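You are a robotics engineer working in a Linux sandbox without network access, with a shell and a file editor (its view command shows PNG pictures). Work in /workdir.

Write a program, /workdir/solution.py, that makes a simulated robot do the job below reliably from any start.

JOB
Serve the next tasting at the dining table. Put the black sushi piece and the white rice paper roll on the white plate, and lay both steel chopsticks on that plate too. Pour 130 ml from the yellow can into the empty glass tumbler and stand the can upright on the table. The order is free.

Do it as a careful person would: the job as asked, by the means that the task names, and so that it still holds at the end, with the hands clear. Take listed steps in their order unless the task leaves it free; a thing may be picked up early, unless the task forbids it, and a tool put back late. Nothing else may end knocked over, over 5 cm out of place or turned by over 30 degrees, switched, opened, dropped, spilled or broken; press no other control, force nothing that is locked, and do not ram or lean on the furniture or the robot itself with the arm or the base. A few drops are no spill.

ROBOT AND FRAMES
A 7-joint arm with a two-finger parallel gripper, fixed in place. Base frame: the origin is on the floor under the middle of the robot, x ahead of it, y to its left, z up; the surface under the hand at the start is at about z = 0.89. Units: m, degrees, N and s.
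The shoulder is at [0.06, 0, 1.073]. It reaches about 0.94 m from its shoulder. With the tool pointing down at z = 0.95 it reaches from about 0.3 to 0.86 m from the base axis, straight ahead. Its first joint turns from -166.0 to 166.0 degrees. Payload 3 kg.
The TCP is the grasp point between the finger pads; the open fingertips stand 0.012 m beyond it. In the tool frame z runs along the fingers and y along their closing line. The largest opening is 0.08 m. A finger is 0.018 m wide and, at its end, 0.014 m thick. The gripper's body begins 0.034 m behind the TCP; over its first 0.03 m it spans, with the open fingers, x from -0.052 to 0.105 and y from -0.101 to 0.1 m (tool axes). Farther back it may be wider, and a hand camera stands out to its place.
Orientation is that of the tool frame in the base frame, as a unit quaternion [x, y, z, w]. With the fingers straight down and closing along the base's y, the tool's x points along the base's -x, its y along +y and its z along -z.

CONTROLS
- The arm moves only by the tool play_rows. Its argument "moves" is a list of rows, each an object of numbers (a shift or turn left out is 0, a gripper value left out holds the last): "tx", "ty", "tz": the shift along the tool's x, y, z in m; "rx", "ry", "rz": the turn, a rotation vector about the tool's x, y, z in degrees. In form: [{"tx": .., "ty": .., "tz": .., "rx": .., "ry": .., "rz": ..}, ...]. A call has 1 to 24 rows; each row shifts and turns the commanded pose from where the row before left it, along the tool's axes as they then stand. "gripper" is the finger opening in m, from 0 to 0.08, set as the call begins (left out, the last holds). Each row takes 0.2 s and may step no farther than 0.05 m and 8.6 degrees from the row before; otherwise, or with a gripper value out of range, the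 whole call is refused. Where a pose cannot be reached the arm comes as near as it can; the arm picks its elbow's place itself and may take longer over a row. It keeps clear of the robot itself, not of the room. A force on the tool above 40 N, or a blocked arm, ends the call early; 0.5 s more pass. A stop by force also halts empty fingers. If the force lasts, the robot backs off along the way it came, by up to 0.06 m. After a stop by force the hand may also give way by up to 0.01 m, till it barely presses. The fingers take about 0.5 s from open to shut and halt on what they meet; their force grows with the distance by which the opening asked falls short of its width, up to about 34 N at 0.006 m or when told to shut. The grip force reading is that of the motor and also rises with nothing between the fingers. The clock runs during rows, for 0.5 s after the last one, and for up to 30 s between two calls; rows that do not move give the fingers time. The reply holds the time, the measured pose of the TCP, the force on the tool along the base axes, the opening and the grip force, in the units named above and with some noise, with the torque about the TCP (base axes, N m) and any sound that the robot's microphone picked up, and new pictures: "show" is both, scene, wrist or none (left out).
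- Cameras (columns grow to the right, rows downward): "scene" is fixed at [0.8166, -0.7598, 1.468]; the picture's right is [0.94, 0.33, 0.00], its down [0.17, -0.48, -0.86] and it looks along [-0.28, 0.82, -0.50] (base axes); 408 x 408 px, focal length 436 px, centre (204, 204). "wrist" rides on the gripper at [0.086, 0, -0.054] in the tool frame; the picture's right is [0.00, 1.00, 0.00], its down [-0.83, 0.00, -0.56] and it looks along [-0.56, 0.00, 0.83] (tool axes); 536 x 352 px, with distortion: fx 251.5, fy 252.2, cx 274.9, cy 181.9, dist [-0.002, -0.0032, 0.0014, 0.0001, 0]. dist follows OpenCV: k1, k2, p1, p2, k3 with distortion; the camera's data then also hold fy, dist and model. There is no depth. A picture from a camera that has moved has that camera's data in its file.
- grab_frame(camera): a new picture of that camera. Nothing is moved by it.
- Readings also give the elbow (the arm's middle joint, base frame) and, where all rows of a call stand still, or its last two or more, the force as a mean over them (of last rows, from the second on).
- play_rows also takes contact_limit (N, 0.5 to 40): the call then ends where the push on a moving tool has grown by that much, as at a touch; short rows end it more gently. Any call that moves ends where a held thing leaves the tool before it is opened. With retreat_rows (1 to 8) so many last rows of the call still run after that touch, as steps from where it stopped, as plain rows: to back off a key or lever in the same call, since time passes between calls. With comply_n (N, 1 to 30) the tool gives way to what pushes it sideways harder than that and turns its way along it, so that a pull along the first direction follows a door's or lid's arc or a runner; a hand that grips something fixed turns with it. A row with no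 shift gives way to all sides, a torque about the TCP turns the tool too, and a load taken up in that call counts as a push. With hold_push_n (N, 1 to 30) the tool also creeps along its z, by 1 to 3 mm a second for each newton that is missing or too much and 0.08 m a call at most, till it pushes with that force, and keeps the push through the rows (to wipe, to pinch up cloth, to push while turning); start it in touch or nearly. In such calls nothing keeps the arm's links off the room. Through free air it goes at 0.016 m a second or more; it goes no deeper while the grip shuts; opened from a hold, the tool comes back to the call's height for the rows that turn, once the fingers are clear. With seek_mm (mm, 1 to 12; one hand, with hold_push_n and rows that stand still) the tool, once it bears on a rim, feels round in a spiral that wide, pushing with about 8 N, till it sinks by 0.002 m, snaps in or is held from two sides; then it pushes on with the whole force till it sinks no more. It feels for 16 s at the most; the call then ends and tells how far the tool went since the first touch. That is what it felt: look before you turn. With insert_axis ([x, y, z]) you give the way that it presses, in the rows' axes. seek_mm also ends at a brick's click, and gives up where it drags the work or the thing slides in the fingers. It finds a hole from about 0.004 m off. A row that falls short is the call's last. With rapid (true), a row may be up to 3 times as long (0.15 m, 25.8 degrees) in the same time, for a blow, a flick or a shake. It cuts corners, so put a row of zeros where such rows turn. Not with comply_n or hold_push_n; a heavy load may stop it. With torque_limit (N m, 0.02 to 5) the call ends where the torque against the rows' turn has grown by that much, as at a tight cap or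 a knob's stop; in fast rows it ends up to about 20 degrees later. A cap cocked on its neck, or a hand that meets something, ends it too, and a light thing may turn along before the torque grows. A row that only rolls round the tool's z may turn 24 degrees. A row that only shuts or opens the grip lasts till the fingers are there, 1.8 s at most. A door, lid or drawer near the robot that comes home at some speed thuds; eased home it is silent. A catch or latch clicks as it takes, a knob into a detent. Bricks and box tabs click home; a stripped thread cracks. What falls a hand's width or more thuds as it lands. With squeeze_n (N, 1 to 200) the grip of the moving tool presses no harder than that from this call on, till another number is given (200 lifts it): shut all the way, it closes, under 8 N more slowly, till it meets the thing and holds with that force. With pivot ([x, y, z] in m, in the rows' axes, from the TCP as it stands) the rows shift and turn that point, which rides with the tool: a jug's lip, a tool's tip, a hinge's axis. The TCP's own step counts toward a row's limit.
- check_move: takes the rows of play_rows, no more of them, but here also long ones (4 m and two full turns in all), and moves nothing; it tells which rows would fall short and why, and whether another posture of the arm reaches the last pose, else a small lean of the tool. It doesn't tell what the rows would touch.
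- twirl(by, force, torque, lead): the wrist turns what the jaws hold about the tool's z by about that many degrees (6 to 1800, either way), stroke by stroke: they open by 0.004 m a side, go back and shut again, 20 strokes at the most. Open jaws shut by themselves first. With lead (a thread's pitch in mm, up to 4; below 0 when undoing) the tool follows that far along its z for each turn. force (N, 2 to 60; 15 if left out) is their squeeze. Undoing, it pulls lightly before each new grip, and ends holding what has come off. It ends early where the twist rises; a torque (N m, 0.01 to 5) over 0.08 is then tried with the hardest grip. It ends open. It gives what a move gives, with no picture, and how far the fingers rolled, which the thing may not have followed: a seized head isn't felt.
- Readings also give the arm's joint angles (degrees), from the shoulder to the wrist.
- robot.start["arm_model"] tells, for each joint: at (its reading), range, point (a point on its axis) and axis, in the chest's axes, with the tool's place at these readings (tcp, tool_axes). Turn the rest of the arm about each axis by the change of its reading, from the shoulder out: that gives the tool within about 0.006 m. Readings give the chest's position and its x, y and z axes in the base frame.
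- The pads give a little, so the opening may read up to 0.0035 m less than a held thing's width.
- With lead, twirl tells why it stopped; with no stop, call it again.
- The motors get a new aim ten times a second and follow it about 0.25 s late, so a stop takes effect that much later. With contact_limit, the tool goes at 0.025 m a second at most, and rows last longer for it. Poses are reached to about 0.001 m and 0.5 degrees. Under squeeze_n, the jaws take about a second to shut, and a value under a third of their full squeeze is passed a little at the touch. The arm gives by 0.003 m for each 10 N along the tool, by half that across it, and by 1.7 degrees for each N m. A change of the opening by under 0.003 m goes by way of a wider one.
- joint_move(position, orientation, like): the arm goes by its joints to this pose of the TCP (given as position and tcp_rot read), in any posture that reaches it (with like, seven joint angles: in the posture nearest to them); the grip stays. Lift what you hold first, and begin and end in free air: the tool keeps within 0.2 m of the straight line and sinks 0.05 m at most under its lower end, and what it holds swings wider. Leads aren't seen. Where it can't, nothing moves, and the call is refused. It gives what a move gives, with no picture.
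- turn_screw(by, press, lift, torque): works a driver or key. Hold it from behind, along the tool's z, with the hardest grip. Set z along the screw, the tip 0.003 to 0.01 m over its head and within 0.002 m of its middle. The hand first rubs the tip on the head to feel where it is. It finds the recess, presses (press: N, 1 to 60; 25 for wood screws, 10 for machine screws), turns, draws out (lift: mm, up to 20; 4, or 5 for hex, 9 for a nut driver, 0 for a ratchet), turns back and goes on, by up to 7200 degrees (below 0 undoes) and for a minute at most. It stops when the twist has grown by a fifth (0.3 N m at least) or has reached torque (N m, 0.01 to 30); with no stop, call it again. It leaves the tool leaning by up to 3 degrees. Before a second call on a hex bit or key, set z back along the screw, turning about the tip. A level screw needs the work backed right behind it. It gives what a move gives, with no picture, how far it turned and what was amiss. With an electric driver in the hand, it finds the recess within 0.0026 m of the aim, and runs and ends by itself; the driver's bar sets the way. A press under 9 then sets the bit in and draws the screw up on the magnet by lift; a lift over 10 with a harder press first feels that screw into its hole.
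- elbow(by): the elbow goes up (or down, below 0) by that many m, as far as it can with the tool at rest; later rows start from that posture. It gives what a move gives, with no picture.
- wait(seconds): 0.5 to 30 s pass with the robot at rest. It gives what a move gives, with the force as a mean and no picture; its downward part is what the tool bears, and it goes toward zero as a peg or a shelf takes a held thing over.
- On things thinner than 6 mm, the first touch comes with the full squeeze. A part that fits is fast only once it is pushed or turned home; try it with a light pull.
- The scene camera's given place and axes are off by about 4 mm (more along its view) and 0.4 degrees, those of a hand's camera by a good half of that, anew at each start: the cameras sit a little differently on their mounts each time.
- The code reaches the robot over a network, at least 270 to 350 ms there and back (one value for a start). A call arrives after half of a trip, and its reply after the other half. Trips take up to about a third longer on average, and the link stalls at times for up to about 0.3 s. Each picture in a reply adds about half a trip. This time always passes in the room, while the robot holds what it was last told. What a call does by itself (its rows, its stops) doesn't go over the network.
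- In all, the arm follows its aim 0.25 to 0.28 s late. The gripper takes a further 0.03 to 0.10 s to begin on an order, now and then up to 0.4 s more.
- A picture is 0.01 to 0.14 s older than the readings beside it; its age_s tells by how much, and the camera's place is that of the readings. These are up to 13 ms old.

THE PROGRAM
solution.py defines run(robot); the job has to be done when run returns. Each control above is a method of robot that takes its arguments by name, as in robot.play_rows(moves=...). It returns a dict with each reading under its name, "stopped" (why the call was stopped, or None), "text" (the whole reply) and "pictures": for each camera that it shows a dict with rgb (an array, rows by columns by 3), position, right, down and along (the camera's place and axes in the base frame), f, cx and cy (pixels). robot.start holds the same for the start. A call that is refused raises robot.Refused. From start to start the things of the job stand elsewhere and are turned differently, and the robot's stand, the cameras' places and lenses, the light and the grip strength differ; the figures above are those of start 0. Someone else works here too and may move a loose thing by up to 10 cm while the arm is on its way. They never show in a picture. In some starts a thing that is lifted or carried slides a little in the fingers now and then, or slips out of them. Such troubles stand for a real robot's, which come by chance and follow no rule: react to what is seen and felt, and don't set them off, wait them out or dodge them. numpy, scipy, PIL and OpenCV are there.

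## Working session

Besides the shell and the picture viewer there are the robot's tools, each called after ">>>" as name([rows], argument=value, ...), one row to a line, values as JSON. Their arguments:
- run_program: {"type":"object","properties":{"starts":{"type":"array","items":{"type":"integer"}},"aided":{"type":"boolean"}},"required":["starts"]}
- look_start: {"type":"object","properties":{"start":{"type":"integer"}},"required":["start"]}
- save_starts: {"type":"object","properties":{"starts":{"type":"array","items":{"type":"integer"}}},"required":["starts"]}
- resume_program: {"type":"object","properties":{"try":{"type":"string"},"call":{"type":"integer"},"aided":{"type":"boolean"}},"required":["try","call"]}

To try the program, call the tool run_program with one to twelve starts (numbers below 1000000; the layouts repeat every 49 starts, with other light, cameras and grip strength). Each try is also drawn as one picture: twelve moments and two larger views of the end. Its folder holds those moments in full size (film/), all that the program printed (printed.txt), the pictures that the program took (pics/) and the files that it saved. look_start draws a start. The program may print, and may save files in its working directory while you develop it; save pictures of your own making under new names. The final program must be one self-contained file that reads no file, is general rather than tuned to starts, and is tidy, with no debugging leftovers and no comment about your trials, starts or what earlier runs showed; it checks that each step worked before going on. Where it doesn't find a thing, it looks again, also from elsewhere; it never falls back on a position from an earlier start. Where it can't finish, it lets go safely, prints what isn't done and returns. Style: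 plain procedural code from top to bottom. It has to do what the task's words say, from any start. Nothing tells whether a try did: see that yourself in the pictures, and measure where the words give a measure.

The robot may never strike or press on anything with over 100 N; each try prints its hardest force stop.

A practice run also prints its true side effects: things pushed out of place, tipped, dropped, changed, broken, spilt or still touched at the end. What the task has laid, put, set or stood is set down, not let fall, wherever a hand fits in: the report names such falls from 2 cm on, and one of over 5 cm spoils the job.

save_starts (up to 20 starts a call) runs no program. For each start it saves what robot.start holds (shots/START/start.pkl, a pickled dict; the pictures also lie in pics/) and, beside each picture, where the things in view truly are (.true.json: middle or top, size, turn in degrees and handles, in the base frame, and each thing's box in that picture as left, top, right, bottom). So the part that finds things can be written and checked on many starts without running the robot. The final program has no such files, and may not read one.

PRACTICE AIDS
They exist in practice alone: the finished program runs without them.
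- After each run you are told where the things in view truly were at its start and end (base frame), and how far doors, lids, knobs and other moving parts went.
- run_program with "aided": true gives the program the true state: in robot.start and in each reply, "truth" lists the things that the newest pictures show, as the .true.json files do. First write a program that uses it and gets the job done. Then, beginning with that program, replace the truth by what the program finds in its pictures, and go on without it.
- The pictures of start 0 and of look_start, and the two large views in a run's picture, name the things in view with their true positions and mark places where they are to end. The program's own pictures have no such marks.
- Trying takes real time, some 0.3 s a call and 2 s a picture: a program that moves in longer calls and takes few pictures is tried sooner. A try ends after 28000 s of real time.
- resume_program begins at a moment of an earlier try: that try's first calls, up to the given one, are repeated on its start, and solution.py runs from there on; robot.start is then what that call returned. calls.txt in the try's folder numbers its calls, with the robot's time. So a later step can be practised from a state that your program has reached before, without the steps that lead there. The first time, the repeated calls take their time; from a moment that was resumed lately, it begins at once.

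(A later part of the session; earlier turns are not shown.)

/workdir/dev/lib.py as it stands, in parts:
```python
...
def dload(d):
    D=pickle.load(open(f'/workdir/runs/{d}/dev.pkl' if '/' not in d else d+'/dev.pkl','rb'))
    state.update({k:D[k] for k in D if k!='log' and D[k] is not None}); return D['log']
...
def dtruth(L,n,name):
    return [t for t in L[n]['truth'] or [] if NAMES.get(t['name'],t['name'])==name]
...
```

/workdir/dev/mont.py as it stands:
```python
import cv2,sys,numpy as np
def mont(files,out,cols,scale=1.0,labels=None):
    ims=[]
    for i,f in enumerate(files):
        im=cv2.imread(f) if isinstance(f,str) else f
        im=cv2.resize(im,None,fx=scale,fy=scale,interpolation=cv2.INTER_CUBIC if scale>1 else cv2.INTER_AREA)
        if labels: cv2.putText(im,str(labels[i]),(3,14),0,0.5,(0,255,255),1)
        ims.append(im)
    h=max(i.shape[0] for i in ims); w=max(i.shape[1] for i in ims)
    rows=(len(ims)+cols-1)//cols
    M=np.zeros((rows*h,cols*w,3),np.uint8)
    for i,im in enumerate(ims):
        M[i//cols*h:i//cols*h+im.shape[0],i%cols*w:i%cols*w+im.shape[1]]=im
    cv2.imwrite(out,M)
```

>>> run_program(starts=[27,76,9,14,21,23], aided=true)

```text
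start 27: the program ran to its end; ended at 1226 s after 317 calls; force stops 0; side effects: none; picture: runs/024_start27/film.png
truly, at the start (base frame, m): steel chopstick middle [0.52, -0.1, 0.893], turned -136.0 degrees; side plate middle [0.325, 0.12, 0.9], turned 27.0 degrees; steel chopstick middle [0.816, -0.215, 0.893], turned -135.0 degrees; sushi piece middle [0.727, 0.114, 0.958]; rice paper roll middle [0.829, 0.239, 0.966]; sparkling water can middle [0.539, 0.502, 0.95], turned -135.0 degrees; tumbler middle [0.373, 0.467, 0.936], turned -25.0 degrees; pickled cabbage bit middle [0.582, 0.232, 0.95], turned -45.0 degrees; pickled cabbage bit middle [0.63, 0.177, 0.949], turned -45.0 degrees; nut cheese crumb middle [0.694, 0.301, 0.951], turned -45.0 degrees; nut cheese crumb middle [0.697, 0.339, 0.949], turned -48.0 degrees; courgette lasagne middle [0.667, 0.387, 0.963]
truly, at the end (base frame, m): steel chopstick middle [0.344, 0.171, 0.913], turned 156.0 degrees; side plate middle [0.325, 0.113, 0.9], turned 23.0 degrees; steel chopstick middle [0.339, 0.144, 0.913], turned -24.0 degrees; sushi piece middle [0.36, 0.08, 0.91]; rice paper roll middle [0.293, 0.099, 0.918]; sparkling water can middle [0.277, 0.536, 0.95], turned 145.0 degrees; tumbler middle [0.373, 0.467, 0.936], turned -25.0 degrees; teaspoon middle [0.421, 0.393, 0.897], turned 51.0 degrees; ring pull middle [0.269, 0.541, 1.012], turned to 15.9 degrees (shut 0.0, open 80.0); courgette lasagne middle [0.667, 0.387, 0.963]; brown paper liner middle [0.688, 0.383, 0.945]; bamboo serving board middle [0.738, 0.267, 0.917], turned -40.0 degrees
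truly, parts that move: ring pull turns from 0 (shut) to 80 (open) degrees: 16 at the start, 15.9 to 16 on the way, 15.9 at the end; dessert takeaway box left flap turns from 0 (shut) to 100 (open) degrees: 88 at the start, 88 to 88 on the way, 88 at the end; dessert takeaway box front flap turns from 0 (shut) to 100 (open) degrees: 100 at the start, 100 to 100 on the way, 100 at the end; dessert takeaway box back flap turns from 0 (shut) to 100 (open) degrees: 86 at the start, 86 to 86 on the way, 86 at the end; lasagne takeaway box left flap turns from 0 (shut) to 100 (open) degrees: 90 at the start, 90 to 90 on the way, 90 at the end; dessert takeaway box right flap turns from 0 (shut) to 100 (open) degrees: 104 at the start, 104 to 104 on the way, 104 at the end; lasagne takeaway box front flap turns from 0 (shut) to 100 (open) degrees: 84 at the start, 84 to 84 on the way, 84 at the end
Poured 131 ml by weight.

start 76: the program ran to its end; ended at 1226 s after 339 calls; force stops 0; side effects: none; picture: runs/024_start76/film.png
truly, at the start (base frame, m): steel chopstick middle [0.52, -0.1, 0.893], turned -136.0 degrees; side plate middle [0.325, 0.12, 0.9], turned 27.0 degrees; steel chopstick middle [0.816, -0.215, 0.893], turned -135.0 degrees; sushi piece middle [0.727, 0.114, 0.958]; rice paper roll middle [0.829, 0.239, 0.966]; sparkling water can middle [0.539, 0.502, 0.95], turned -135.0 degrees; tumbler middle [0.373, 0.467, 0.936], turned -25.0 degrees
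truly, at the end (base frame, m): steel chopstick middle [0.34, 0.175, 0.913], turned 159.0 degrees; side plate middle [0.325, 0.12, 0.9], turned 27.0 degrees; steel chopstick middle [0.333, 0.147, 0.913], turned -21.0 degrees; sushi piece middle [0.364, 0.08, 0.91]; rice paper roll middle [0.292, 0.109, 0.918]; sparkling water can middle [0.263, 0.52, 0.95], turned 145.0 degrees; tumbler middle [0.373, 0.467, 0.936], turned -25.0 degrees; pickled cabbage bit middle [0.582, 0.232, 0.95], turned -45.0 degrees; teaspoon middle [0.421, 0.393, 0.897], turned 51.0 degrees; ring pull middle [0.256, 0.525, 1.012], turned to 15.9 degrees (shut 0.0, open 80.0); courgette lasagne middle [0.667, 0.387, 0.963]; brown paper liner middle [0.688, 0.383, 0.945]; bamboo serving board middle [0.738, 0.267, 0.917], turned -40.0 degrees
truly, parts that move: ring pull turns from 0 (shut) to 80 (open) degrees: 16 at the start, 15.9 to 16 on the way, 15.9 at the end; dessert takeaway box left flap turns from 0 (shut) to 100 (open) degrees: 88 at the start, 88 to 88 on the way, 88 at the end; dessert takeaway box front flap turns from 0 (shut) to 100 (open) degrees: 100 at the start, 100 to 100 on the way, 100 at the end; dessert takeaway box back flap turns from 0 (shut) to 100 (open) degrees: 86 at the start, 86 to 86 on the way, 86 at the end; dessert takeaway box right flap turns from 0 (shut) to 100 (open) degrees: 104 at the start, 104 to 104 on the way, 104 at the end; lasagne takeaway box left flap turns from 0 (shut) to 100 (open) degrees: 90 at the start, 90 to 90 on the way, 90 at the end; lasagne takeaway box front flap turns from 0 (shut) to 100 (open) degrees: 84 at the start, 84 to 84 on the way, 84 at the end
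Trouble: the table with the board was not made out.
Poured 132 ml by weight.

start 9: the program ran to its end; ended at 1188 s after 352 calls; force stops 0; side effects: none; picture: runs/024_start9/film.png
truly, at the start (base frame, m): steel chopstick middle [0.632, -0.149, 0.893], turned -111.0 degrees; side plate middle [0.462, 0.148, 0.9], turned -41.0 degrees; steel chopstick middle [0.922, -0.196, 0.893], turned -57.0 degrees; sushi piece middle [0.763, 0.149, 0.958]; rice paper roll middle [0.865, 0.274, 0.966]; sparkling water can middle [0.427, 0.58, 0.95], turned 102.0 degrees; tumbler middle [0.165, 0.269, 0.936], turned 160.0 degrees; ring pull middle [0.425, 0.589, 1.012], turned to 16.0 degrees (shut 0.0, open 80.0)
truly, at the end (base frame, m): steel chopstick middle [0.405, 0.135, 0.913], turned -87.0 degrees; side plate middle [0.464, 0.15, 0.9], turned -43.0 degrees; steel chopstick middle [0.431, 0.145, 0.913], turned -86.0 degrees; sushi piece middle [0.481, 0.201, 0.91]; rice paper roll middle [0.488, 0.126, 0.918]; sparkling water can middle [0.307, 0.295, 0.95], turned -14.0 degrees; tumbler middle [0.165, 0.269, 0.936], turned 160.0 degrees; pickled cabbage bit middle [0.665, 0.212, 0.949], turned -45.0 degrees; pickled cabbage bit middle [0.685, 0.205, 0.948], turned -45.0 degrees; pickled cabbage bit middle [0.618, 0.267, 0.95], turned -45.0 degrees; bamboo serving board middle [0.773, 0.302, 0.917], turned -40.0 degrees; dessert takeaway box left flap middle [0.92, 0.037, 0.98], turned to 88.0 degrees (shut 0.0, open 100.0); courgette lasagne middle [0.703, 0.422, 0.963]
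truly, parts that move: ring pull turns from 0 (shut) to 80 (open) degrees: 16 at the start, 15.9 to 16 on the way, 15.9 at the end; dessert takeaway box left flap turns from 0 (shut) to 100 (open) degrees: 88 at the start, 88 to 88 on the way, 88 at the end; dessert takeaway box front flap turns from 0 (shut) to 100 (open) degrees: 100 at the start, 100 to 100 on the way, 100 at the end; dessert takeaway box back flap turns from 0 (shut) to 100 (open) degrees: 86 at the start, 86 to 86 on the way, 86 at the end; dessert takeaway box right flap turns from 0 (shut) to 100 (open) degrees: 104 at the start, 104 to 104 on the way, 104 at the end; lasagne takeaway box front flap turns from 0 (shut) to 100 (open) degrees: 84 at the start, 84 to 84 on the way, 84 at the end; lasagne takeaway box left flap turns from 0 (shut) to 100 (open) degrees: 90 at the start, 90 to 90 on the way, 90 at the end
Trouble: the fingers did not get hold of the chopstick.
Trouble: the hand met something on its way to the roll.
Poured 132 ml by weight.

start 14: the program ran to its end; ended at 1272 s after 374 calls; force stops 0; side effects: none; picture: runs/024_start14/film.png
truly, at the start (base frame, m): steel chopstick middle [0.521, 0.125, 0.893], turned -61.0 degrees; side plate middle [0.238, 0.209, 0.9], turned 108.0 degrees; steel chopstick middle [0.572, -0.144, 0.893], turned -73.0 degrees; sushi piece middle [0.657, 0.185, 0.958]; rice paper roll middle [0.759, 0.31, 0.966]; sparkling water can middle [0.548, 0.661, 0.95], turned 24.0 degrees; tumbler middle [0.057, 0.371, 0.936], turned 121.0 degrees; dessert takeaway box front flap middle [0.838, -0.036, 0.982], turned to 100.0 degrees (shut 0.0, open 100.0); dessert takeaway box left flap middle [0.814, 0.072, 0.98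], turned to 88.0 degrees (shut 0.0, open 100.0); pickled cabbage bit middle [0.579, 0.241, 0.948], turned -45.0 degrees; pickled cabbage bit middle [0.559, 0.247, 0.949], turned -45.0 degrees
truly, at the end (base frame, m): steel chopstick middle [0.233, 0.238, 0.913], turned 17.0 degrees; side plate middle [0.241, 0.207, 0.9], turned 105.0 degrees; steel chopstick middle [0.224, 0.261, 0.913], turned 17.0 degrees; sushi piece middle [0.296, 0.201, 0.91]; rice paper roll middle [0.223, 0.178, 0.918]; sparkling water can middle [0.121, 0.498, 0.95], turned 139.0 degrees; tumbler middle [0.057, 0.371, 0.936], turned 121.0 degrees; pickled cabbage bit middle [0.512, 0.303, 0.95], turned -45.0 degrees; teaspoon middle [0.35, 0.463, 0.897], turned 51.0 degrees
truly, parts that move: dessert takeaway box front flap turns from 0 (shut) to 100 (open) degrees: 100 at the start, 100 to 100 on the way, 100 at the end; dessert takeaway box left flap turns from 0 (shut) to 100 (open) degrees: 88 at the start, 88 to 88 on the way, 88 at the end; ring pull turns from 0 (shut) to 80 (open) degrees: 16 at the start, 15.9 to 16 on the way, 15.9 at the end; dessert takeaway box right flap turns from 0 (shut) to 100 (open) degrees: 104 at the start, 104 to 104 on the way, 104 at the end; dessert takeaway box back flap turns from 0 (shut) to 100 (open) degrees: 86 at the start, 86 to 86 on the way, 86 at the end; lasagne takeaway box front flap turns from 0 (shut) to 100 (open) degrees: 84 at the start, 84 to 84 on the way, 84 at the end; lasagne takeaway box left flap turns from 0 (shut) to 100 (open) degrees: 90 at the start, 90 to 90 on the way, 90 at the end
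Trouble: the fingers did not get hold of the chopstick.
Poured 136 ml by weight.

start 21: the program ran to its end; ended at 1010 s after 455 calls; force stops 0; side effects: can tipped; spilled 25 ml or g; something was spilt; picture: runs/024_start21/film.png
truly, at the start (base frame, m): steel chopstick middle [0.481, -0.592, 0.893], turned -2.0 degrees; side plate middle [0.371, -0.162, 0.9], turned -32.0 degrees; steel chopstick middle [0.428, -0.433, 0.893], turned 114.0 degrees; sushi piece middle [0.645, -0.384, 0.958]; rice paper roll middle [0.805, -0.368, 0.966]; sparkling water can middle [0.801, 0.04, 0.95], turned 79.0 degrees; tumbler middle [0.291, 0.046, 0.936], turned 162.0 degrees; pickled cabbage bit middle [0.626, -0.198, 0.95], turned -90.0 degrees; pickled cabbage bit middle [0.62, -0.271, 0.949], turned -90.0 degrees; ring pull middle [0.803, 0.049, 1.012], turned to 16.0 degrees (shut 0.0, open 80.0); courgette lasagne middle [0.796, -0.149, 0.963]; teaspoon middle [0.625, 0.03, 0.897], turned 6.0 degrees; nut cheese crumb middle [0.754, -0.229, 0.951], turned -90.0 degrees
truly, at the end (base frame, m): steel chopstick middle [0.405, -0.162, 0.913], turned 92.0 degrees; side plate middle [0.371, -0.162, 0.9], turned -32.0 degrees; steel chopstick middle [0.432, -0.163, 0.913], turned 91.0 degrees; sushi piece middle [0.353, -0.213, 0.91]; rice paper roll middle [0.346, -0.137, 0.918]; sparkling water can middle [0.876, 0.024, 0.922], turned 56.0 degrees; tumbler middle [0.291, 0.046, 0.936], turned 162.0 degrees; pickled cabbage bit middle [0.626, -0.198, 0.95], turned -90.0 degrees; pickled cabbage bit middle [0.62, -0.271, 0.949], turned -90.0 degrees; teaspoon middle [0.625, 0.03, 0.897], turned 6.0 degrees; courgette lasagne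 middle [0.796, -0.149, 0.963]
truly, parts that move: ring pull turns from 0 (shut) to 80 (open) degrees: 16 at the start, 7.1 to 16 on the way, 7.2 at the end; dessert takeaway box left flap turns from 0 (shut) to 100 (open) degrees: 88 at the start, 88 to 88 on the way, 88 at the end; dessert takeaway box front flap turns from 0 (shut) to 100 (open) degrees: 100 at the start, 100 to 100 on the way, 100 at the end; dessert takeaway box back flap turns from 0 (shut) to 100 (open) degrees: 86 at the start, 86 to 86 on the way, 86 at the end; dessert takeaway box right flap turns from 0 (shut) to 100 (open) degrees: 104 at the start, 104 to 104 on the way, 104 at the end; lasagne takeaway box front flap turns from 0 (shut) to 100 (open) degrees: 84 at the start, 84 to 84 on the way, 84 at the end; lasagne takeaway box left flap turns from 0 (shut) to 100 (open) degrees: 90 at the start, 90 to 90 on the way, 90 at the end
Trouble: the chopstick slipped out of the fingers.
Trouble: the can slipped out of the fingers.
Trouble: a move was stopped: stopped in row 8: the held thing left the tool; the commanded pose is now the measured one.
Trouble: the can was not found.
Trouble: the can was not found.
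Trouble: the can was not found.
Not done: pouring and standing the can down (the can was not found).

start 23: the program ran to its end; ended at 1112 s after 328 calls; force stops 0; side effects: none; picture: runs/024_start23/film.png
truly, at the start (base frame, m): steel chopstick middle [0.64, -0.025, 0.893], turned 45.0 degrees; side plate middle [0.478, 0.054, 0.9], turned 142.0 degrees; steel chopstick middle [0.634, -0.133, 0.893], turned -123.0 degrees; sushi piece middle [0.763, 0.149, 0.958]; rice paper roll middle [0.865, 0.274, 0.966]; sparkling water can middle [0.441, 0.564, 0.95], turned -147.0 degrees; tumbler middle [0.236, 0.397, 0.936], turned -25.0 degrees; pickled cabbage bit middle [0.618, 0.267, 0.95], turned -45.0 degrees; pickled cabbage bit middle [0.665, 0.212, 0.949], turned -45.0 degrees; ring pull middle [0.433, 0.559, 1.012], turned to 16.0 degrees (shut 0.0, open 80.0)
truly, at the end (base frame, m): steel chopstick middle [0.446, 0.054, 0.913], turned 95.0 degrees; side plate middle [0.48, 0.056, 0.9], turned 140.0 degrees; steel chopstick middle [0.42, 0.04, 0.913], turned -86.0 degrees; sushi piece middle [0.495, 0.106, 0.91]; rice paper roll middle [0.505, 0.032, 0.918]; sparkling water can middle [0.125, 0.402, 0.95], turned 172.0 degrees; tumbler middle [0.236, 0.397, 0.936], turned -25.0 degrees; dessert takeaway box left flap middle [0.92, 0.037, 0.98], turned to 88.0 degrees (shut 0.0, open 100.0)
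truly, parts that move: ring pull turns from 0 (shut) to 80 (open) degrees: 16 at the start, 15.9 to 16 on the way, 15.9 at the end; dessert takeaway box left flap turns from 0 (shut) to 100 (open) degrees: 88 at the start, 88 to 88 on the way, 88 at the end; dessert takeaway box front flap turns from 0 (shut) to 100 (open) degrees: 100 at the start, 100 to 100 on the way, 100 at the end; dessert takeaway box back flap turns from 0 (shut) to 100 (open) degrees: 86 at the start, 86 to 86 on the way, 86 at the end; lasagne takeaway box left flap turns from 0 (shut) to 100 (open) degrees: 90 at the start, 90 to 90 on the way, 90 at the end
Trouble: the hand met something on its way to the roll.
Poured 130 ml by weight.
```

```bash
cd /workdir && cat src/p6_steps.py
```

```text
# ---------------------------------------------------------------- handling

def is_unmoved(thing):
    """A last look from close by: a thing has to fit about as well where it was as anywhere around."""
    name, views = thing['name'], [photograph()]
    radii = 0.004 if name == 'can' else 0.008, 0.06
    here, best = (SEE[name](views, thing['at'], radius, twins(thing['key'])) for radius in radii)
    turned = name == 'chopstick' and abs(wrap(2 * (here['yaw'] - thing['yaw']))) > 16
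    return certainty(here) > 0.3 and here['score'] > 0.8 * best['score'] and not turned


def note_grasp(p, axes):
    """Notes where the hand would be if the thing in it still stood in its old place."""
    held = state['held']
    held.update(grasp=(p, axes), points=(body_points(held) - p) @ axes)


def note_slide(least):
    """Looks at the held can. If it has slid by as much as least since this was last noted, notes that and tells so."""
    can = state['held']
    swing, slide = see_slide(photograph())
    if np.linalg.norm((slide - can['slide']) * [1, 1, 0.4]) < least:  # the lid's height is the least sure
        return False
    (p, axes), lid = can['first grasp'], at_height(can['at'], CAN_TOP)
    back = spin(-swing, axes[:, 1])
    note_grasp(lid + back @ (p - lid - slide), back @ axes)
    can.update(swing=swing, slide=slide)
    return True


def seat_can(z):
    """Rocks the lightly shut hand down to height z, so that the can turns till its flats lie on the pads. Then grips it."""
    p, axes = pose()
    rocks = [3.5, -3.5] * 8 + [0]
    follow([(at_height(p, height), spin(rock, axes[:, 1]) @ axes) for rock, height in zip(rocks, np.linspace(p[2], z, len(rocks)))])
    return set_fingers(0, squeeze_n=CAN_SQUEEZE)


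def pick(thing, grasps):
    """Takes a thing with the first grasp that the arm can make, and lifts it a little."""
    name = thing['name']
    _, squeeze, least, most = GRIP[name]
    for grasp, joints, _ in grasps[:6]:
        _, lifted, before, over = approach(grasp)
        if jump(over, joints) and can_follow([before, grasp, lifted]):
            break
    else:
        raise Trouble(f'the {name} is out of reach')
    follow([before], 0.015)
    if all(apart(thing['at'], p) > 0.005 for p in state['doubted']) and not is_unmoved(thing):
        state['doubted'].append(thing['at'])
        raise Trouble(f'the {name} may have been moved')
    opening = opening_for(thing, grasp)
    set_fingers(opening, squeeze_n=squeeze)
    p, axes = grasp
    near = p + {'chopstick': 0.006, 'can': 0.003}.get(name, 0) * UP
    if follow([(near, axes)], 0.004, contact_limit=2) and np.linalg.norm(pose()[0] - near) > (0.016 if name == 'chopstick' else 0.006):
        state['blocked'].append(grasp)
        raise Trouble(f'the hand met something on its way to the {name}')
    if name == 'chopstick':
        lower_to_touch(p[2] - 0.002, 0.02, 2)
    width = set_fingers(0, squeeze_n=squeeze)
    if name == 'can' and least < width < most:
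        width = seat_can(p[2])
    if not least < width < most:
        set_fingers(opening)
        raise Trouble(f'the fingers did not get hold of the {name}')
    p, axes = pose()
    state['held'] = dict(as_held(thing, (p, axes)), width=width)
    note_grasp(p, axes)
    if name == 'can':
        state['held'].update({'view': photograph(), 'first grasp': (p, axes), 'swing': 0, 'slide': np.zeros(3)})
    follow([(p + 0.018 * UP, axes)], 0.005)


def carry(goals, onward=None):
    """Takes the held thing slowly to a place over the first goal that it can reach, and tells which that is.
    After a touch it goes on a little higher."""
    name = state['held']['name']
    for clearance in (0.02, 0.03, 0.045, 0.06):
        for i, goal in enumerate(goals[:8]):
            way = route(goal, clearance)
            if can_follow(way + (onward[i] if onward else [])):
                break
        else:
            raise Trouble(f'there is no way to carry the {name} there')
        follow(way[:1], 0.005)
        if not follow(way, contact_limit=2):
            return i
        if name == 'can' and note_slide(0.004):
            raise Trouble('the can slid in the fingers')
    raise Trouble(f'the {name} met something on its way')


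def set_down(z):
    """Lowers the held thing until it is borne, lets it go and draws the hand back."""
    held = state['held']
    lower_to_touch(z, 0.026 if held['name'] == 'can' else 0.016, 1.5)
    release()


def release():
    held, state['held'] = state['held'], None
    set_fingers(state['reply']['gripper_width'] + {'can': 0.03, 'chopstick': 0.009}.get(held['name'], 0.014))
    p, axes = pose()
    follow([(p - 0.03 * axes[:, 2], axes)], 0.008)
    rise()
    set_fingers(0.08)


def stand_can(pours=()):
    note_slide(0)
    for _ in range(3):
        options = standing_poses(pours)
        goal, can = options[carry([goal for goal, _ in options])]
        if not note_slide(0.003):
            break
    remember('can', can)
    set_down(goal[0][2])


def recover():
    """After trouble: what is still in the hand is set down safely, and the open hand goes up."""
    held = state['held']
    if held and (pose()[0] + held['points'] @ pose()[1].T)[:, 2].min() > TABLE + 0.014:
        try:
            if held['name'] == 'can':
                stand_can()
            else:
                carry([held['grasp']])
                set_down(held['grasp'][0][2])
        except Trouble as trouble:
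            print(f'Trouble: {trouble}.')
    if state['held']:
        p, axes = pose()
        follow([(at_height(p, TABLE), axes)], 0.003, contact_limit=2)
        known[held['key']]['at'] = at_height(p, held['at'][2])
        release()
    if state['reply']['gripper_width'] < 0.07:
        set_fingers(state['reply']['gripper_width'] + 0.012)
    rise()
    set_fingers(0.08)


# ---------------------------------------------------------------- the job

def carry_to_plate():
    """Takes the held thing to a place over its own on the plate; gives the height at which the hand is to let go."""
    held = state['held']
    goals = slot_poses(held['key'], held, held['grasp'], state['layout'])
    cost = cramp(solve(goals)[1]) + crowding(obstacles(held['key']), goals)
    goals = [goals[i] for i in np.argsort(cost + [abs(heading(*goal) - heading(*pose())) / 400 for goal in goals])]
    return goals[carry(goals)][0][2]


def serve(key):
    """Puts one thing on its place on the plate."""
    locate('plate')
    if 'layout' not in state:
        state['layout'] = choose_layout()
    thing = locate(key)
    if is_on_plate(thing) and key in state['laid']:
        return
    pick(thing, serving_grasps(thing))
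    z = carry_to_plate()
    if not is_unmoved(known['plate']):
        follow([above(*pose())])
        plate = see_plate([photograph()], known['plate']['at'], NEARBY)
        if certainty(plate) < 0.7:
            raise Trouble('the plate is not where it was')
        remember('plate', plate)
        z = carry_to_plate()
    remember(key, dict(thing, at=known['plate']['at'] + spin(state['layout']) @ np.r_[SLOTS[key], 0], yaw=state['layout']))
    set_down(z)
    state['laid'].add(key)
    if not is_on_plate(locate(key)):
        raise Trouble(f'the {kind(key)} did not stay on the plate')


def tilting(pour, end, step):
    """The way from the held can's present tilt to another."""
    can = state['held']
    start = np.degrees(np.arccos(min(1, pose()[1][2] @ can['grasp'][1][2])))
    return [pour_pose(can, pour, tilt) for tilt in np.linspace(start, end, 2 + int(abs(end - start) / step))[1:]]


def tilt_dry(pour, end):
    """Tilts the can within the range in which nothing leaves it."""
    if follow(tilting(pour, end, 3), contact_limit=3):
        raise Trouble('the can met something beside the tumbler')


def tilt_back(pour):
    follow(tilting(pour, HALF_TILT, 3))
    note_slide(0)


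def sits_well():
    can = state['held']
    return abs(can['swing']) <= 12 and np.linalg.norm(can['slide']) < 0.013


def check_tumbler():
    """Looks past the held can at the tumbler and tells whether it is still where it was."""
    tumbler = see_tumbler([photograph()], known['tumbler']['at'], NEARBY)
    if certainty(tumbler) < 0.6:
        raise Trouble('the tumbler is not where it was')
    shift = apart(tumbler['at'], known['tumbler']['at'])
    remember('tumbler', tumbler)
    return shift < 0.006


def weigh_poured(seconds):
    return (weigh(seconds) - state['full']) / NEWTON_PER_ML


def pour_portion(pour):
    """Tilts the can in steps and weighs it after each, the longer the nearer the portion is. Notes the amount once the
    portion is in the tumbler, and breaks off if the can or the tumbler has shifted too far. Ends at half tilt."""
    poured = weigh_poured(60) if 'full' in state else 0
    if 'full' not in state:
        state['full'] = weigh(90)
    tilt_dry(pour, HALF_TILT)
    note_slide(0)
    if not check_tumbler():
        return
    tilt = DRY_TILT + poured / ML_PER_DEGREE
    while poured < PORTION - 2.5 and tilt < 97 and sits_well():
        follow(tilting(pour, tilt, 0.6))
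        if note_slide(0.0035):
            tilt = DRY_TILT + poured / ML_PER_DEGREE
            tilt_back(pour)
            poured = weigh_poured(60)
            continue
        poured = weigh_poured(8)
        if poured > PORTION - 45:
            poured = weigh_poured(30)
        if poured > PORTION - 12:
            poured = (poured + 2 * weigh_poured(60)) / 3
        tilt += min(0.8 * (PORTION - poured) / ML_PER_DEGREE, 4)
    if poured >= PORTION - 2.5:
        state['poured'] = poured
    tilt_back(pour)


def carry_to_tumbler(pours):
    """Takes the held can to where its pour begins. Gives that pour, or None if it cannot be poured as it is held."""
    can = state['held']
    if abs(can['grasp'][1][2, 2] + np.sin(np.radians(CAN_PITCH))) > 0.03:
        return None
    for _ in range(4):
        fitting = pours_for(pours, can['opening'] - azimuth_of(can['grasp'][1]))
        if not fitting or not sits_well():
            break
        paths = [[pour_pose(can, pour, tilt) for tilt in range(0, 96, 5)] for pour in fitting]
        pour = fitting[carry([path[0] for path in paths], paths)]
        slid = note_slide(0.0035)
        if not check_tumbler():
            pours = possible_pours()
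        elif not slid:
            return pour
    return None


def serve_drink():
    """Pours the portion. A can that faces the wrong way or has slid in the fingers is stood down and taken anew."""
    for _ in range(4):
        locate('tumbler')
        pours = possible_pours()
        if not pours:
            raise Trouble('the can cannot be tilted over the tumbler')
        can = locate('can')
        pick(can, can_grasps(can, pours))
        pour = carry_to_tumbler(pours)
        if pour:
            try:
                pour_portion(pour)
            finally:
                if state['held']:
                    tilt_dry(pour, 0)
        if 'poured' in state:
            stand_can()
            return
        stand_can(pours)
    raise Trouble('the can could not be held for pouring')


def attempt(step, *arguments):
    """Tries a step a few times, setting things right in between. Gives the last trouble, or None once it has worked."""
    trouble = None
    for _ in range(5):
        try:
            recover()
            step(*arguments)
            return None
        except Trouble as error:
            trouble = error
            print(f'Trouble: {trouble}.')
    return trouble


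def finish_drink():
    if 'poured' not in state:
        serve_drink()
    locate('can')


def run(robot):
    state.update(robot=robot, reply=robot.start, held=None, mount=np.zeros(6), blocked=[], doubted=[], laid=set())
    learn_arm(robot.start)
    if attempt(learn_table):
        print('Nothing is done: the table could not be made out.')
        return
    for key in SLOTS:
        attempt(serve, key)
    undone = {'pouring and standing the can down': attempt(finish_drink)}
    for key in SLOTS:
        undone[f'putting {key} on the plate'] = attempt(serve, key)
    attempt(rise)
    for step, trouble in undone.items():
        if trouble:
            print(f'Not done: {step} ({trouble}).')
    if 'poured' in state:
        print(f"Poured {state['poured']:.0f} ml by weight.")
```

```bash
cd /workdir && grep -n -E "TROUBLE|STOP|REFUSED|CHECK|slide n|pick|_grasps|carry|stand_can" runs/024_start21/log.txt | cut -c1-260; cat dev/shim.py
```

```text
15:  78.3 serving_grasps 733 ([0.429, -0.436, 0.904], 90, -17, 0.0)
20: 116.9 pick chopstick 1 [ 0.4293 -0.4359] yaw 113 sc 0.77 <733> -> None [ 0.4299 -0.4357  0.9199] 0.004 12.5
21: 124.2 STOP play_rows stopped in row 13: the held thing left the tool; the commanded pose is now the measured one
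22: 126.1 TROUBLE in follow the chopstick slipped out of the fingers [ 0.4896 -0.3773  0.9225] 0.0001
27: 146.2 serving_grasps 755 ([0.451, -0.382, 0.904], 90, -55, 0.54)
32: 187.2 pick chopstick 1 [ 0.4777 -0.3862] yaw 81 sc 0.77 <755> -> None [ 0.4511 -0.3829  0.92  ] 0.0038 12.4
33: 201.5 carry <2> -> 0 [ 0.4289 -0.1614  0.9425] 0.0038 
45: 244.6 serving_grasps 633 ([0.481, -0.591, 0.904], 90, 53, 0.0)
50: 282.8 pick chopstick 2 [ 0.4806 -0.5913] yaw 178 sc 0.65 <633> -> None [ 0.4808 -0.5918  0.9202] 0.0039 12.4
51: 310.1 carry <2> -> 0 [ 0.405  -0.162   0.9477] 0.0039 
63: 353.2 serving_grasps 44 ([0.646, -0.382, 0.962], 90, 83, 0.06)
67: 376.5 pick sushi [ 0.6456 -0.382 ] yaw 50 sc 1.17 <44> -> None [ 0.6452 -0.3817  0.9803] 0.0215 3.2
68: 399.1 carry <2> -> 0 [ 0.3518 -0.2138  0.9475] 0.0215 
80: 441.3 serving_grasps 61 ([0.805, -0.368, 0.973], 71, 198, 2.55)
84: 464.9 pick roll [ 0.8054 -0.368 ] yaw 170 sc 1.25 <61> -> None [ 0.8054 -0.3677  0.99  ] 0.0461 4.0
85: 499.7 carry <2> -> 0 [ 0.3472 -0.1355  0.9787] 0.0461 
98: 543.3 can_grasps 84 ([0.799, 0.043, 0.986], 45, 123, 1.21)
102: 575.9 pick can [0.7981 0.0437 1.0025] w 0.0633 F 22.1 hole -52 rel -0.1 [-21.  -0.  29.]
103: 581.2 STOP play_rows stopped in row 3: the held thing left the tool; the commanded pose is now the measured one
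104: 583.1 TROUBLE in follow the can slipped out of the fingers [0.7988 0.0431 1.0119] 0.0
116: 623.8 can_grasps 81 ([0.84, -0.049, 0.986], 45, 103, 1.27)
120: 652.0 STOP play_rows stopped in row 8: the held thing left the tool; the commanded pose is now the measured one
121: 653.3 STOP play_rows stopped in row 3: the held thing left the tool; the commanded pose is now the measured one
122: 653.3 TROUBLE in follow a move was stopped: stopped in row 8: the held thing left the tool; the commanded pose is now the measured one [ 0.8393 -0.0469  0.9866] 0.0268
126: 672.6 REFUSED joint_move was refused: it found no way there; nothing moved
148: 757.6 TROUBLE in locate the can was not found [0.8089 0.1673 1.1103] 0.0801
173: 852.1 TROUBLE in locate the can was not found [ 0.8344 -0.1255  1.1102] 0.0801
181: 897.3 REFUSED joint_move was refused: it found no way there; nothing moved
199: 942.5 TROUBLE in locate the can was not found [0.7861 0.0957 1.1105] 0.0801


# ======== development shim
import pickle, time, traceback
np.set_printoptions(precision=4, suppress=True, linewidth=200)
_LOG = []
def _say(*a):
    print('%6.1f' % state['reply'].get('t', 0), *a, file=open('log.txt', 'a'))
def _short(x):
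    if isinstance(x, dict) and 'at' in x: return f"{x.get('key', x['name'])} {x['at'][:2]} yaw {x['yaw']:.0f} sc {x['score']:.2f}" + (f" open {x['opening']:.0f}" if 'opening' in x else '')
    if isinstance(x, (list, tuple)): return f'<{len(x)}>'
    return str(x)[:90]
def _wrap(name):
    f = globals()[name]
    def g(*a, **k):
        try: r = f(*a, **k)
        except Trouble as e:
            if not hasattr(e, 'said'): e.said = 1; _say('TROUBLE in', name, e, pose()[0], state['reply']['gripper_width'])
            raise
        if name == 'see_slide':
            t = [t for t in _LOG[-1]['truth'] or [] if 'can' in t['name']]
            _say('   slide', f'n{len(_LOG)-1}', r[0], (r[1] @ state['held']['first grasp'][1] * 1000).round(), *([((np.array(t[0]['centre']) - pose()[0]) @ pose()[1] * 1000).round(), 'true tilt', t[0]['tilt']] if t else []), state['reply']['gripper_width'])
        elif name == 'pick' and a[0]['name'] == 'can':
            t = [t for t in _LOG[-1]['truth'] or [] if 'can' in t['name']]
            _say('pick can', pose()[0], 'w', state['reply']['gripper_width'], 'F', state['reply']['finger_force'], 'hole', round(wrap(a[0]['opening'] - azimuth_of(pose()[1]))), *(['rel', round(wrap(14 * (t[0]['yaw'] - azimuth_of(pose()[1]))) / 14, 1), ((np.array(t[0]['centre']) - _LOG[-1]['pose'][0]) @ pose()[1] * 1000).round()] if t else []))
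        elif name == 'see_plate' and a[2] == 0.02: pass
        elif name.startswith('see_'): _say('  ', name, f'[{len(a[0])}v n{len(_LOG)-1}]', _short(r))
        elif name in ('serving_grasps', 'can_grasps'): _say(name, len(r), *[(g[0].round(3).tolist(), round(float(np.degrees(np.arcsin(-g[1][2, 2])))), round(float(heading(*g))), round(float(c), 2)) for g, j, c in r[:1]])
        elif name == 'weigh': _say('weigh', a, round(r, 3), round((r - state.get('full', r)) / .00981, 1), 'tilt %.1f' % state.get('_tilt', 0))
        elif name == 'tilting': state['_tilt'] = a[1]
        elif name == 'follow' and r and k.get('contact_limit') and len(a[0]) > 1: _say('TOUCH', pose()[0], state['reply']['ft_force'], state['reply']['gripper_width'])
        elif name not in ('follow',): _say(name, *[_short(x) for x in a], '->', _short(r), pose()[0], state['reply']['gripper_width'], state['reply']['finger_force'] if name == 'pick' else '')
        return r
    globals()[name] = g
for _n in 'see_plate see_tumbler see_can see_chopstick see_sushi see_roll see_slide locate pick carry lower_to_touch serve weigh tilting serving_grasps can_grasps choose_layout stand_can follow is_unmoved pour_portion serve_drink tilt_dry check_tumbler learn_table possible_pours'.split(): _wrap(_n)
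SEE = {k: globals()['see_' + k] for k in SEE}
_call = call
def call(control, **k):
    try: r = _call(control, **k)
    except Trouble as e: _say('REFUSED', e); raise
    if r.get('stopped') and 'as much as was asked' not in r['stopped']: _say('STOP', control, r['stopped'])
    if 'sound' in r['text'].lower() or 'thud' in r['text']: _say('SOUND', [l for l in r['text'].split('\n') if 'sound' in l.lower() or 'thud' in l])
    if control == 'check_move' and 'would fall short' in r: _say('CHECK', r['text'][:200].replace('\n', ' '))
    if control == 'grab_frame':
        h = state['held']
        _LOG.append(dict(pic=r['pictures']['wrist'], pose=pose(), width=state['reply']['gripper_width'], held=h and h['points'], t=state['reply'].get('t'), truth=r.get('truth'), known={k: dict(v, view=None) for k, v in known.items()}))
    return r
_run = run
def run(robot):
    try: _run(robot)
    finally:
        pickle.dump(dict(log=_LOG, **{k: state.get(k) for k in ('mount', 'tint', 'fixed', 'grid', 'layout', 'arm', 'axis')}), open('dev.pkl', 'wb'))
```

View /workdir/runs/024_start21/film.png

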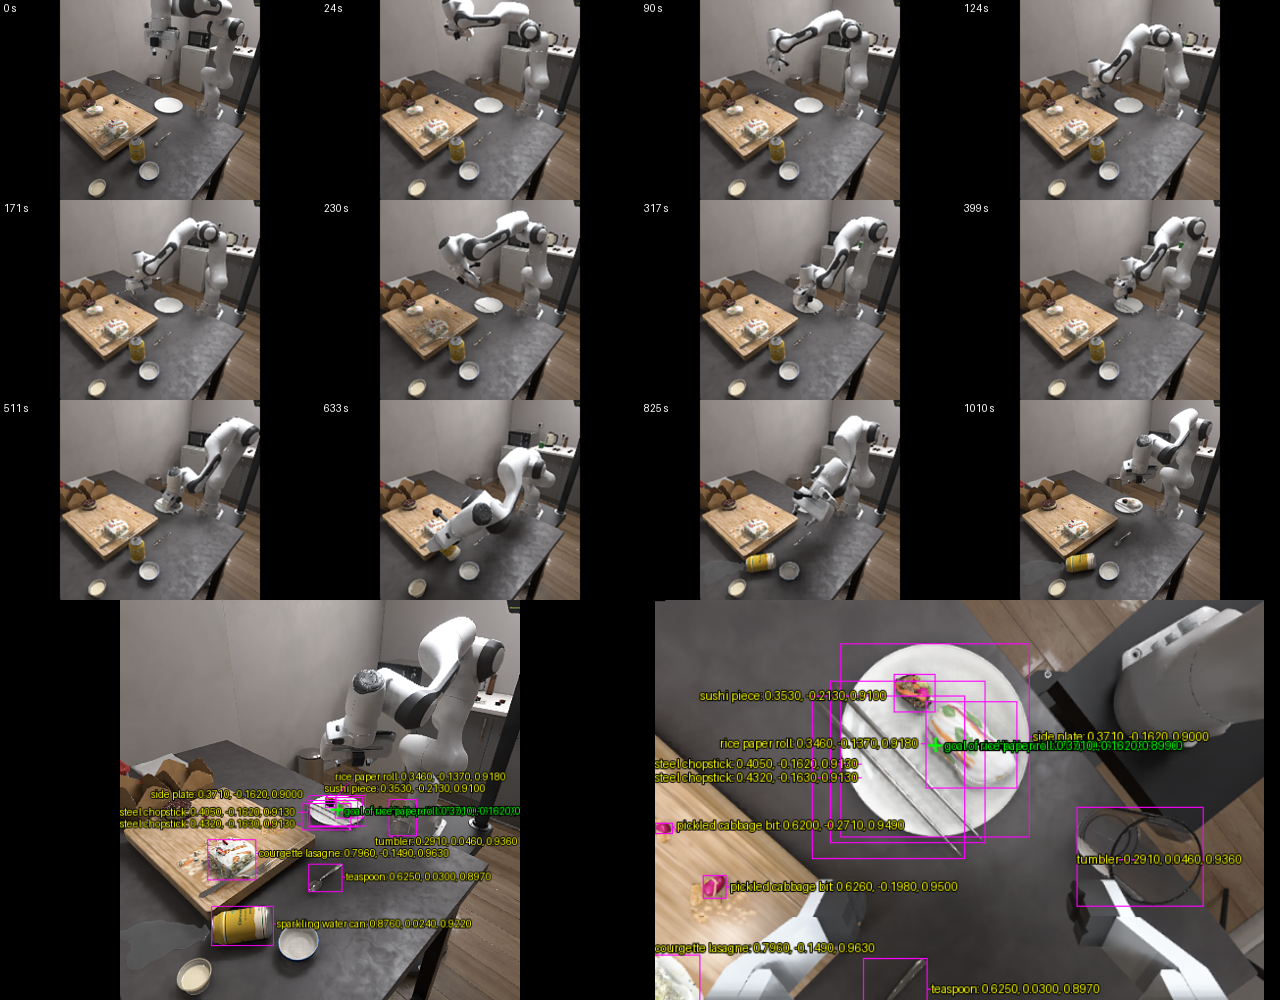

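```bash
cd /workdir && sed -n 92,130p runs/024_start21/log.txt | cut -c1-260; awk 'NR>=215 && NR<=290' runs/024_start21/calls.txt | cut -c1-220; cat dev/pics.py dev/lib.py
```

```text
 523.5 serve roll -> None [ 0.4243 -0.13    1.123 ] 0.0801 
 533.0    see_tumbler [2v n49] tumbler [0.2913 0.0461] yaw 0 sc 0.53
 533.0 locate tumbler -> tumbler [0.2913 0.0461] yaw 0 sc 0.53 [0.2992 0.1398 1.1156] 0.0801 
 533.0 possible_pours -> <31> [0.2992 0.1398 1.1156] 0.0801 
 543.3    see_can [2v n51] can [0.8017 0.0394] yaw 0 sc 0.44
 543.3 locate can -> can [0.8017 0.0394] yaw 0 sc 0.44 open 255 [ 0.7783 -0.0685  1.1106] 0.0801 
 543.3 can_grasps 84 ([0.799, 0.043, 0.986], 45, 123, 1.21)
 551.9    see_can [1v n52] can [0.802  0.0393] yaw 0 sc 0.36
 551.9    see_can [1v n52] can [0.802  0.0393] yaw 0 sc 0.36
 551.9 is_unmoved can [0.8017 0.0394] yaw 0 sc 0.44 open 255 -> True [0.7715 0.0797 1.0315] 0.0801 
 575.9 pick can [0.7981 0.0437 1.0025] w 0.0633 F 22.1 hole -52 rel -0.1 [-21.  -0.  29.]
 581.2 STOP play_rows stopped in row 3: the held thing left the tool; the commanded pose is now the measured one
 583.1 TROUBLE in follow the can slipped out of the fingers [0.7988 0.0431 1.0119] 0.0
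 595.9    see_tumbler [2v n55] tumbler [0.2911 0.0463] yaw 0 sc 0.52
 595.9 locate tumbler -> tumbler [0.2911 0.0463] yaw 0 sc 0.52 [0.3862 0.04   1.1158] 0.0799 
 595.9 possible_pours -> <31> [0.3862 0.04   1.1158] 0.0799 
 606.4    see_can [2v n57] can [ 0.8395 -0.0508] yaw 0 sc 0.20
 606.4    see_can [1v n57] can [ 0.8401 -0.0524] yaw 0 sc 0.29
 606.4    see_can [1v n57] can [ 0.8392 -0.0481] yaw 0 sc 0.19
 614.8    see_can [2v n59] can [ 0.8399 -0.0524] yaw 0 sc 0.21
 614.8    see_can [1v n59] can [ 0.8381 -0.0528] yaw 0 sc 0.26
 614.8    see_can [1v n59] can [ 0.8449 -0.0502] yaw 0 sc 0.20
 623.8    see_can [2v n61] can [ 0.8404 -0.0538] yaw 0 sc 0.34
 623.8 locate can -> can [ 0.8404 -0.0538] yaw 0 sc 0.34 open 228 [ 0.7556 -0.1252  1.1101] 0.0799 
 623.8 can_grasps 81 ([0.84, -0.049, 0.986], 45, 103, 1.27)
 632.7    see_can [1v n62] can [ 0.8428 -0.0516] yaw 0 sc 0.29
 632.7    see_can [1v n62] can [ 0.8436 -0.0511] yaw 0 sc 0.29
 632.7 is_unmoved can [ 0.8404 -0.0538] yaw 0 sc 0.34 open 228 -> True [ 0.8323 -0.0033  1.0323] 0.0799 
 652.0 STOP play_rows stopped in row 8: the held thing left the tool; the commanded pose is now the measured one
 653.3 STOP play_rows stopped in row 3: the held thing left the tool; the commanded pose is now the measured one
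 653.3 TROUBLE in follow a move was stopped: stopped in row 8: the held thing left the tool; the commanded pose is now the measured one [ 0.8393 -0.0469  0.9866] 0.0268
 667.4    see_tumbler [2v n64] tumbler [0.2909 0.0452] yaw 0 sc 0.41
 667.4 locate tumbler -> tumbler [0.2909 0.0452] yaw 0 sc 0.41 [ 0.3705 -0.0061  1.1153] 0.0801 
 667.4 possible_pours -> <29> [ 0.3705 -0.0061  1.1153] 0.0801 
 672.6 REFUSED joint_move was refused: it found no way there; nothing moved
 678.5    see_can [2v n66] can [ 0.8078 -0.002 ] yaw 0 sc 0.10
 678.5    see_can [1v n66] can [0.8091 0.0006] yaw 0 sc 0.15
 678.5    see_can [1v n66] can [0.8212 0.047 ] yaw 0 sc 0.16
 704.0    see_can [9v n75] can [0.8073 0.0607] yaw 0 sc 0.19
215 543.7 s grab_frame
216 549.5 s joint_move
217 549.8 s check_move
218 551.9 s play_rows
219 552.2 s grab_frame
220 553.6 s play_rows
221 554.9 s play_rows
222 559.1 s play_rows
223 561.4 s play_rows
224 562.7 s play_rows
225 568.4 s play_rows
226 571.1 s play_rows
227 572.2 s play_rows
228 573.4 s play_rows
229 573.8 s grab_frame
230 575.9 s play_rows
231 579.0 s check_move
232 581.2 s play_rows
233 583.1 s play_rows
234 584.4 s play_rows
235 585.7 s play_rows
236 587.7 s play_rows
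237 589.2 s play_rows
238 590.5 s play_rows
239 593.1 s joint_move
240 593.5 s grab_frame
241 595.9 s joint_move
242 596.2 s grab_frame
243 601.2 s joint_move
244 601.6 s grab_frame
245 606.4 s joint_move
246 606.8 s grab_frame
247 611.0 s joint_move
248 611.4 s grab_frame
249 614.8 s joint_move
250 615.2 s grab_frame
251 620.9 s joint_move
252 621.3 s grab_frame
253 623.8 s joint_move
254 624.2 s grab_frame
255 630.3 s joint_move
256 630.6 s check_move
257 632.7 s play_rows
258 633.1 s grab_frame
259 634.4 s play_rows
260 635.7 s play_rows
261 640.0 s play_rows
262 642.7 s play_rows
263 644.0 s play_rows
264 649.6 s play_rows
265 652.0 s play_rows
266 653.3 s play_rows
267 655.1 s play_rows
268 656.4 s play_rows
269 658.7 s play_rows
270 660.5 s play_rows
271 661.7 s play_rows
272 664.7 s joint_move
273 665.0 s grab_frame
274 667.4 s joint_move
275 667.8 s grab_frame
276 672.6 s joint_move
277 672.9 s grab_frame
278 678.5 s joint_move
279 678.9 s grab_frame
280 682.9 s joint_move
281 683.2 s grab_frame
282 685.9 s joint_move
283 686.2 s grab_frame
284 688.3 s joint_move
285 688.6 s grab_frame
286 690.5 s joint_move
287 690.9 s grab_frame
288 693.6 s joint_move
289 693.9 s grab_frame
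290 695.9 s joint_move
import sys,pickle,cv2,glob
sys.path.insert(0,'/workdir/dev')
from mont import mont
ims=[];lab=[]
for a in sys.argv[3:]:
    d,ns=a.split(':'); D=pickle.load(open(f'/workdir/runs/{d}/dev.pkl','rb'))
    for n in ns.split(','):
        ims.append(D['log'][int(n)]['pic']['rgb'][:,:,::-1].copy()); lab.append(f"{d[-7:]} n{n} t{D['log'][int(n)]['t']:.0f}")
mont(ims,'/workdir/dev/m1.png',int(sys.argv[1]),float(sys.argv[2]),lab)
import pickle,glob,sys,time,os
sys.path.insert(0,'/workdir/dev')
for f in sorted(glob.glob('/workdir/src/p[0-9]*.py')): exec(compile(open(f).read(),f,'exec'))
from mont import mont
np.set_printoptions(precision=4,suppress=True,linewidth=200)
START=pickle.load(open('/workdir/shots/0/start.pkl','rb')); learn_arm(START); state.update(blocked=[],held=None,reply=START)
NAMES={'steel chopstick':'chopstick','side plate':'plate','sushi piece':'sushi','rice paper roll':'roll','sparkling water can':'can','tumbler':'tumbler','bamboo serving board':'board'}
def load(d,w=0.08):
    state['mount']=np.zeros(6)
    L=pickle.load(open(d+'/log.pkl','rb')); V=[];T={}
    for tag,pic,(p,R),tr in L:
        if 'dist' not in pic: continue
        V.append((NAMES.get(tag,tag),make_view(pic,[p+f@R.T for f in finger_points(w)])))
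        for t in tr or []:
            if t['name'] in NAMES:
                l=T.setdefault(NAMES[t['name']],[]); c=np.array(t['centre'])
                if all(np.linalg.norm(c-o['at'])>0.01 for o in l): l.append(dict(t,at=c))
    sv=[v for t,v in V if t=='survey']
    state['tint']=table_tint(sv or [v for t,v in V])
    return sv,V,T
def dirs(*pat): return [d for p in pat for d in sorted(glob.glob(f'/workdir/runs/{p}*'))]
def u8(view,grid): return np.nan_to_num(cv2.remap(view['rgb'],project(view,grid),None,cv2.INTER_CUBIC,borderValue=(0,0,0))).clip(0,255).astype(np.uint8)[::-1,:,::-1].copy()
def g8(a,lo=0,hi=1): return cv2.cvtColor((np.clip((np.nan_to_num(a)-lo)/(hi-lo),0,1)*255).astype(np.uint8)[::-1],cv2.COLOR_GRAY2BGR)
def calib(sv,V,T):
    state['mount']=fit_mount(sv+[v for t,v in V if t=='plate'],see_plate(sv,T['plate'][0]['at'],0.03))
MID=np.array([.45,0.05,0])
def prep(d):
    known.clear(); sv,V,T=load(d); calib(sv,V,T)
    known['board']=see_board(sv,MID,0.7); known['table']=see_table(sv,known['board']['at'],0.35); known['plate']=see_plate(sv,T['plate'][0]['at'],.03)
    return sv,V,T
def err(r,T,n):
    o=min(T[n],key=lambda o:np.linalg.norm((r['at']-o['at'])[:2])); return np.linalg.norm((r['at']-o['at'])[:2])*1000,o
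def draw(v,r,col=(0,255,0),name=None):
    g=level_grid(r['at'],OUTLINE[r['name']][0]+.025,(OUTLINE[r['name']][0]+.025)/65,r['at'][2]); im=u8(v,g)
    d=distance_to(dict(r,name=name or r['name']),g)[::-1]; im[abs(d)<(g[0,1,0]-g[0,0,0])*.5]=col
    return im
def dload(d):
    D=pickle.load(open(f'/workdir/runs/{d}/dev.pkl' if '/' not in d else d+'/dev.pkl','rb'))
    state.update({k:D[k] for k in D if k!='log' and D[k] is not None}); return D['log']
def dview(L,n):
    e=L[n]; p,R=e['pose']; known.clear(); known.update({k:dict(v) for k,v in e['known'].items()})
    hid=finger_points(e['width'])+([e['held']] if e['held'] is not None else [])
    return make_view(e['pic'],[p+f@R.T for f in hid])
def dtruth(L,n,name):
    return [t for t in L[n]['truth'] or [] if NAMES.get(t['name'],t['name'])==name]
def spy():
    global match
    if not hasattr(spy,'m'): spy.m=match
    def m(name,grid,allowed,bands,yaws=(0,)):
        spy.grid=grid; spy.bands=bands; return spy.m(name,grid,allowed,bands,yaws)
    match=m
def panel(v,r,size=220,half=None):
    g=spy.grid; im=u8(v,g); d=distance_to(r,g)[::-1]; st=g[0,1,0]-g[0,0,0]
    out=[im]+[g8(spy.bands[getattr(spy,'k',0)][0],0,1)]
    for o in out: o[abs(d)<st*.5]=(0,255,0)
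    return [cv2.resize(o,(size,size),interpolation=cv2.INTER_AREA) for o in out]
```

```bash
cd /workdir && python dev/pics.py 3 0.8 024_start21:52,53,54,56,57,61,62,63,66 && python - <<'E'
exec(open('dev/lib.py').read())
L=dload('024_start21')
for n in range(50,68):
    for t in dtruth(L,n,'can'): print(n,L[n]['t'],t['centre'],t.get('tilt'),t['yaw'])
E
```

```text
50 537.8 [0.801, 0.04, 0.95] 0 79.0
51 543.3 [0.801, 0.04, 0.95] 0 79.0
52 551.9 [0.801, 0.04, 0.95] 0 79.0
53 573.4 [0.802, 0.04, 0.95] 0 75.0
54 593.1 [0.822, -0.006, 0.95] 45 68.0
55 595.9 [0.822, -0.006, 0.95] 45 68.0
56 601.2 [0.822, -0.006, 0.95] 45 68.0
57 606.4 [0.822, -0.006, 0.95] 45 68.0
58 611.0 [0.822, -0.006, 0.95] 45 68.0
59 614.8 [0.822, -0.006, 0.95] 45 68.0
60 620.9 [0.822, -0.006, 0.95] 45 68.0
61 623.8 [0.822, -0.006, 0.95] 45 68.0
62 632.7 [0.822, -0.006, 0.95] 45 68.0
63 664.7 [0.876, 0.024, 0.922] 90 56.0
64 667.4 [0.876, 0.024, 0.922] 90 56.0
65 672.6 [0.876, 0.024, 0.922] 90 56.0
66 678.5 [0.876, 0.024, 0.922] 90 56.0
67 682.9 [0.876, 0.024, 0.922] 90 56.0
```

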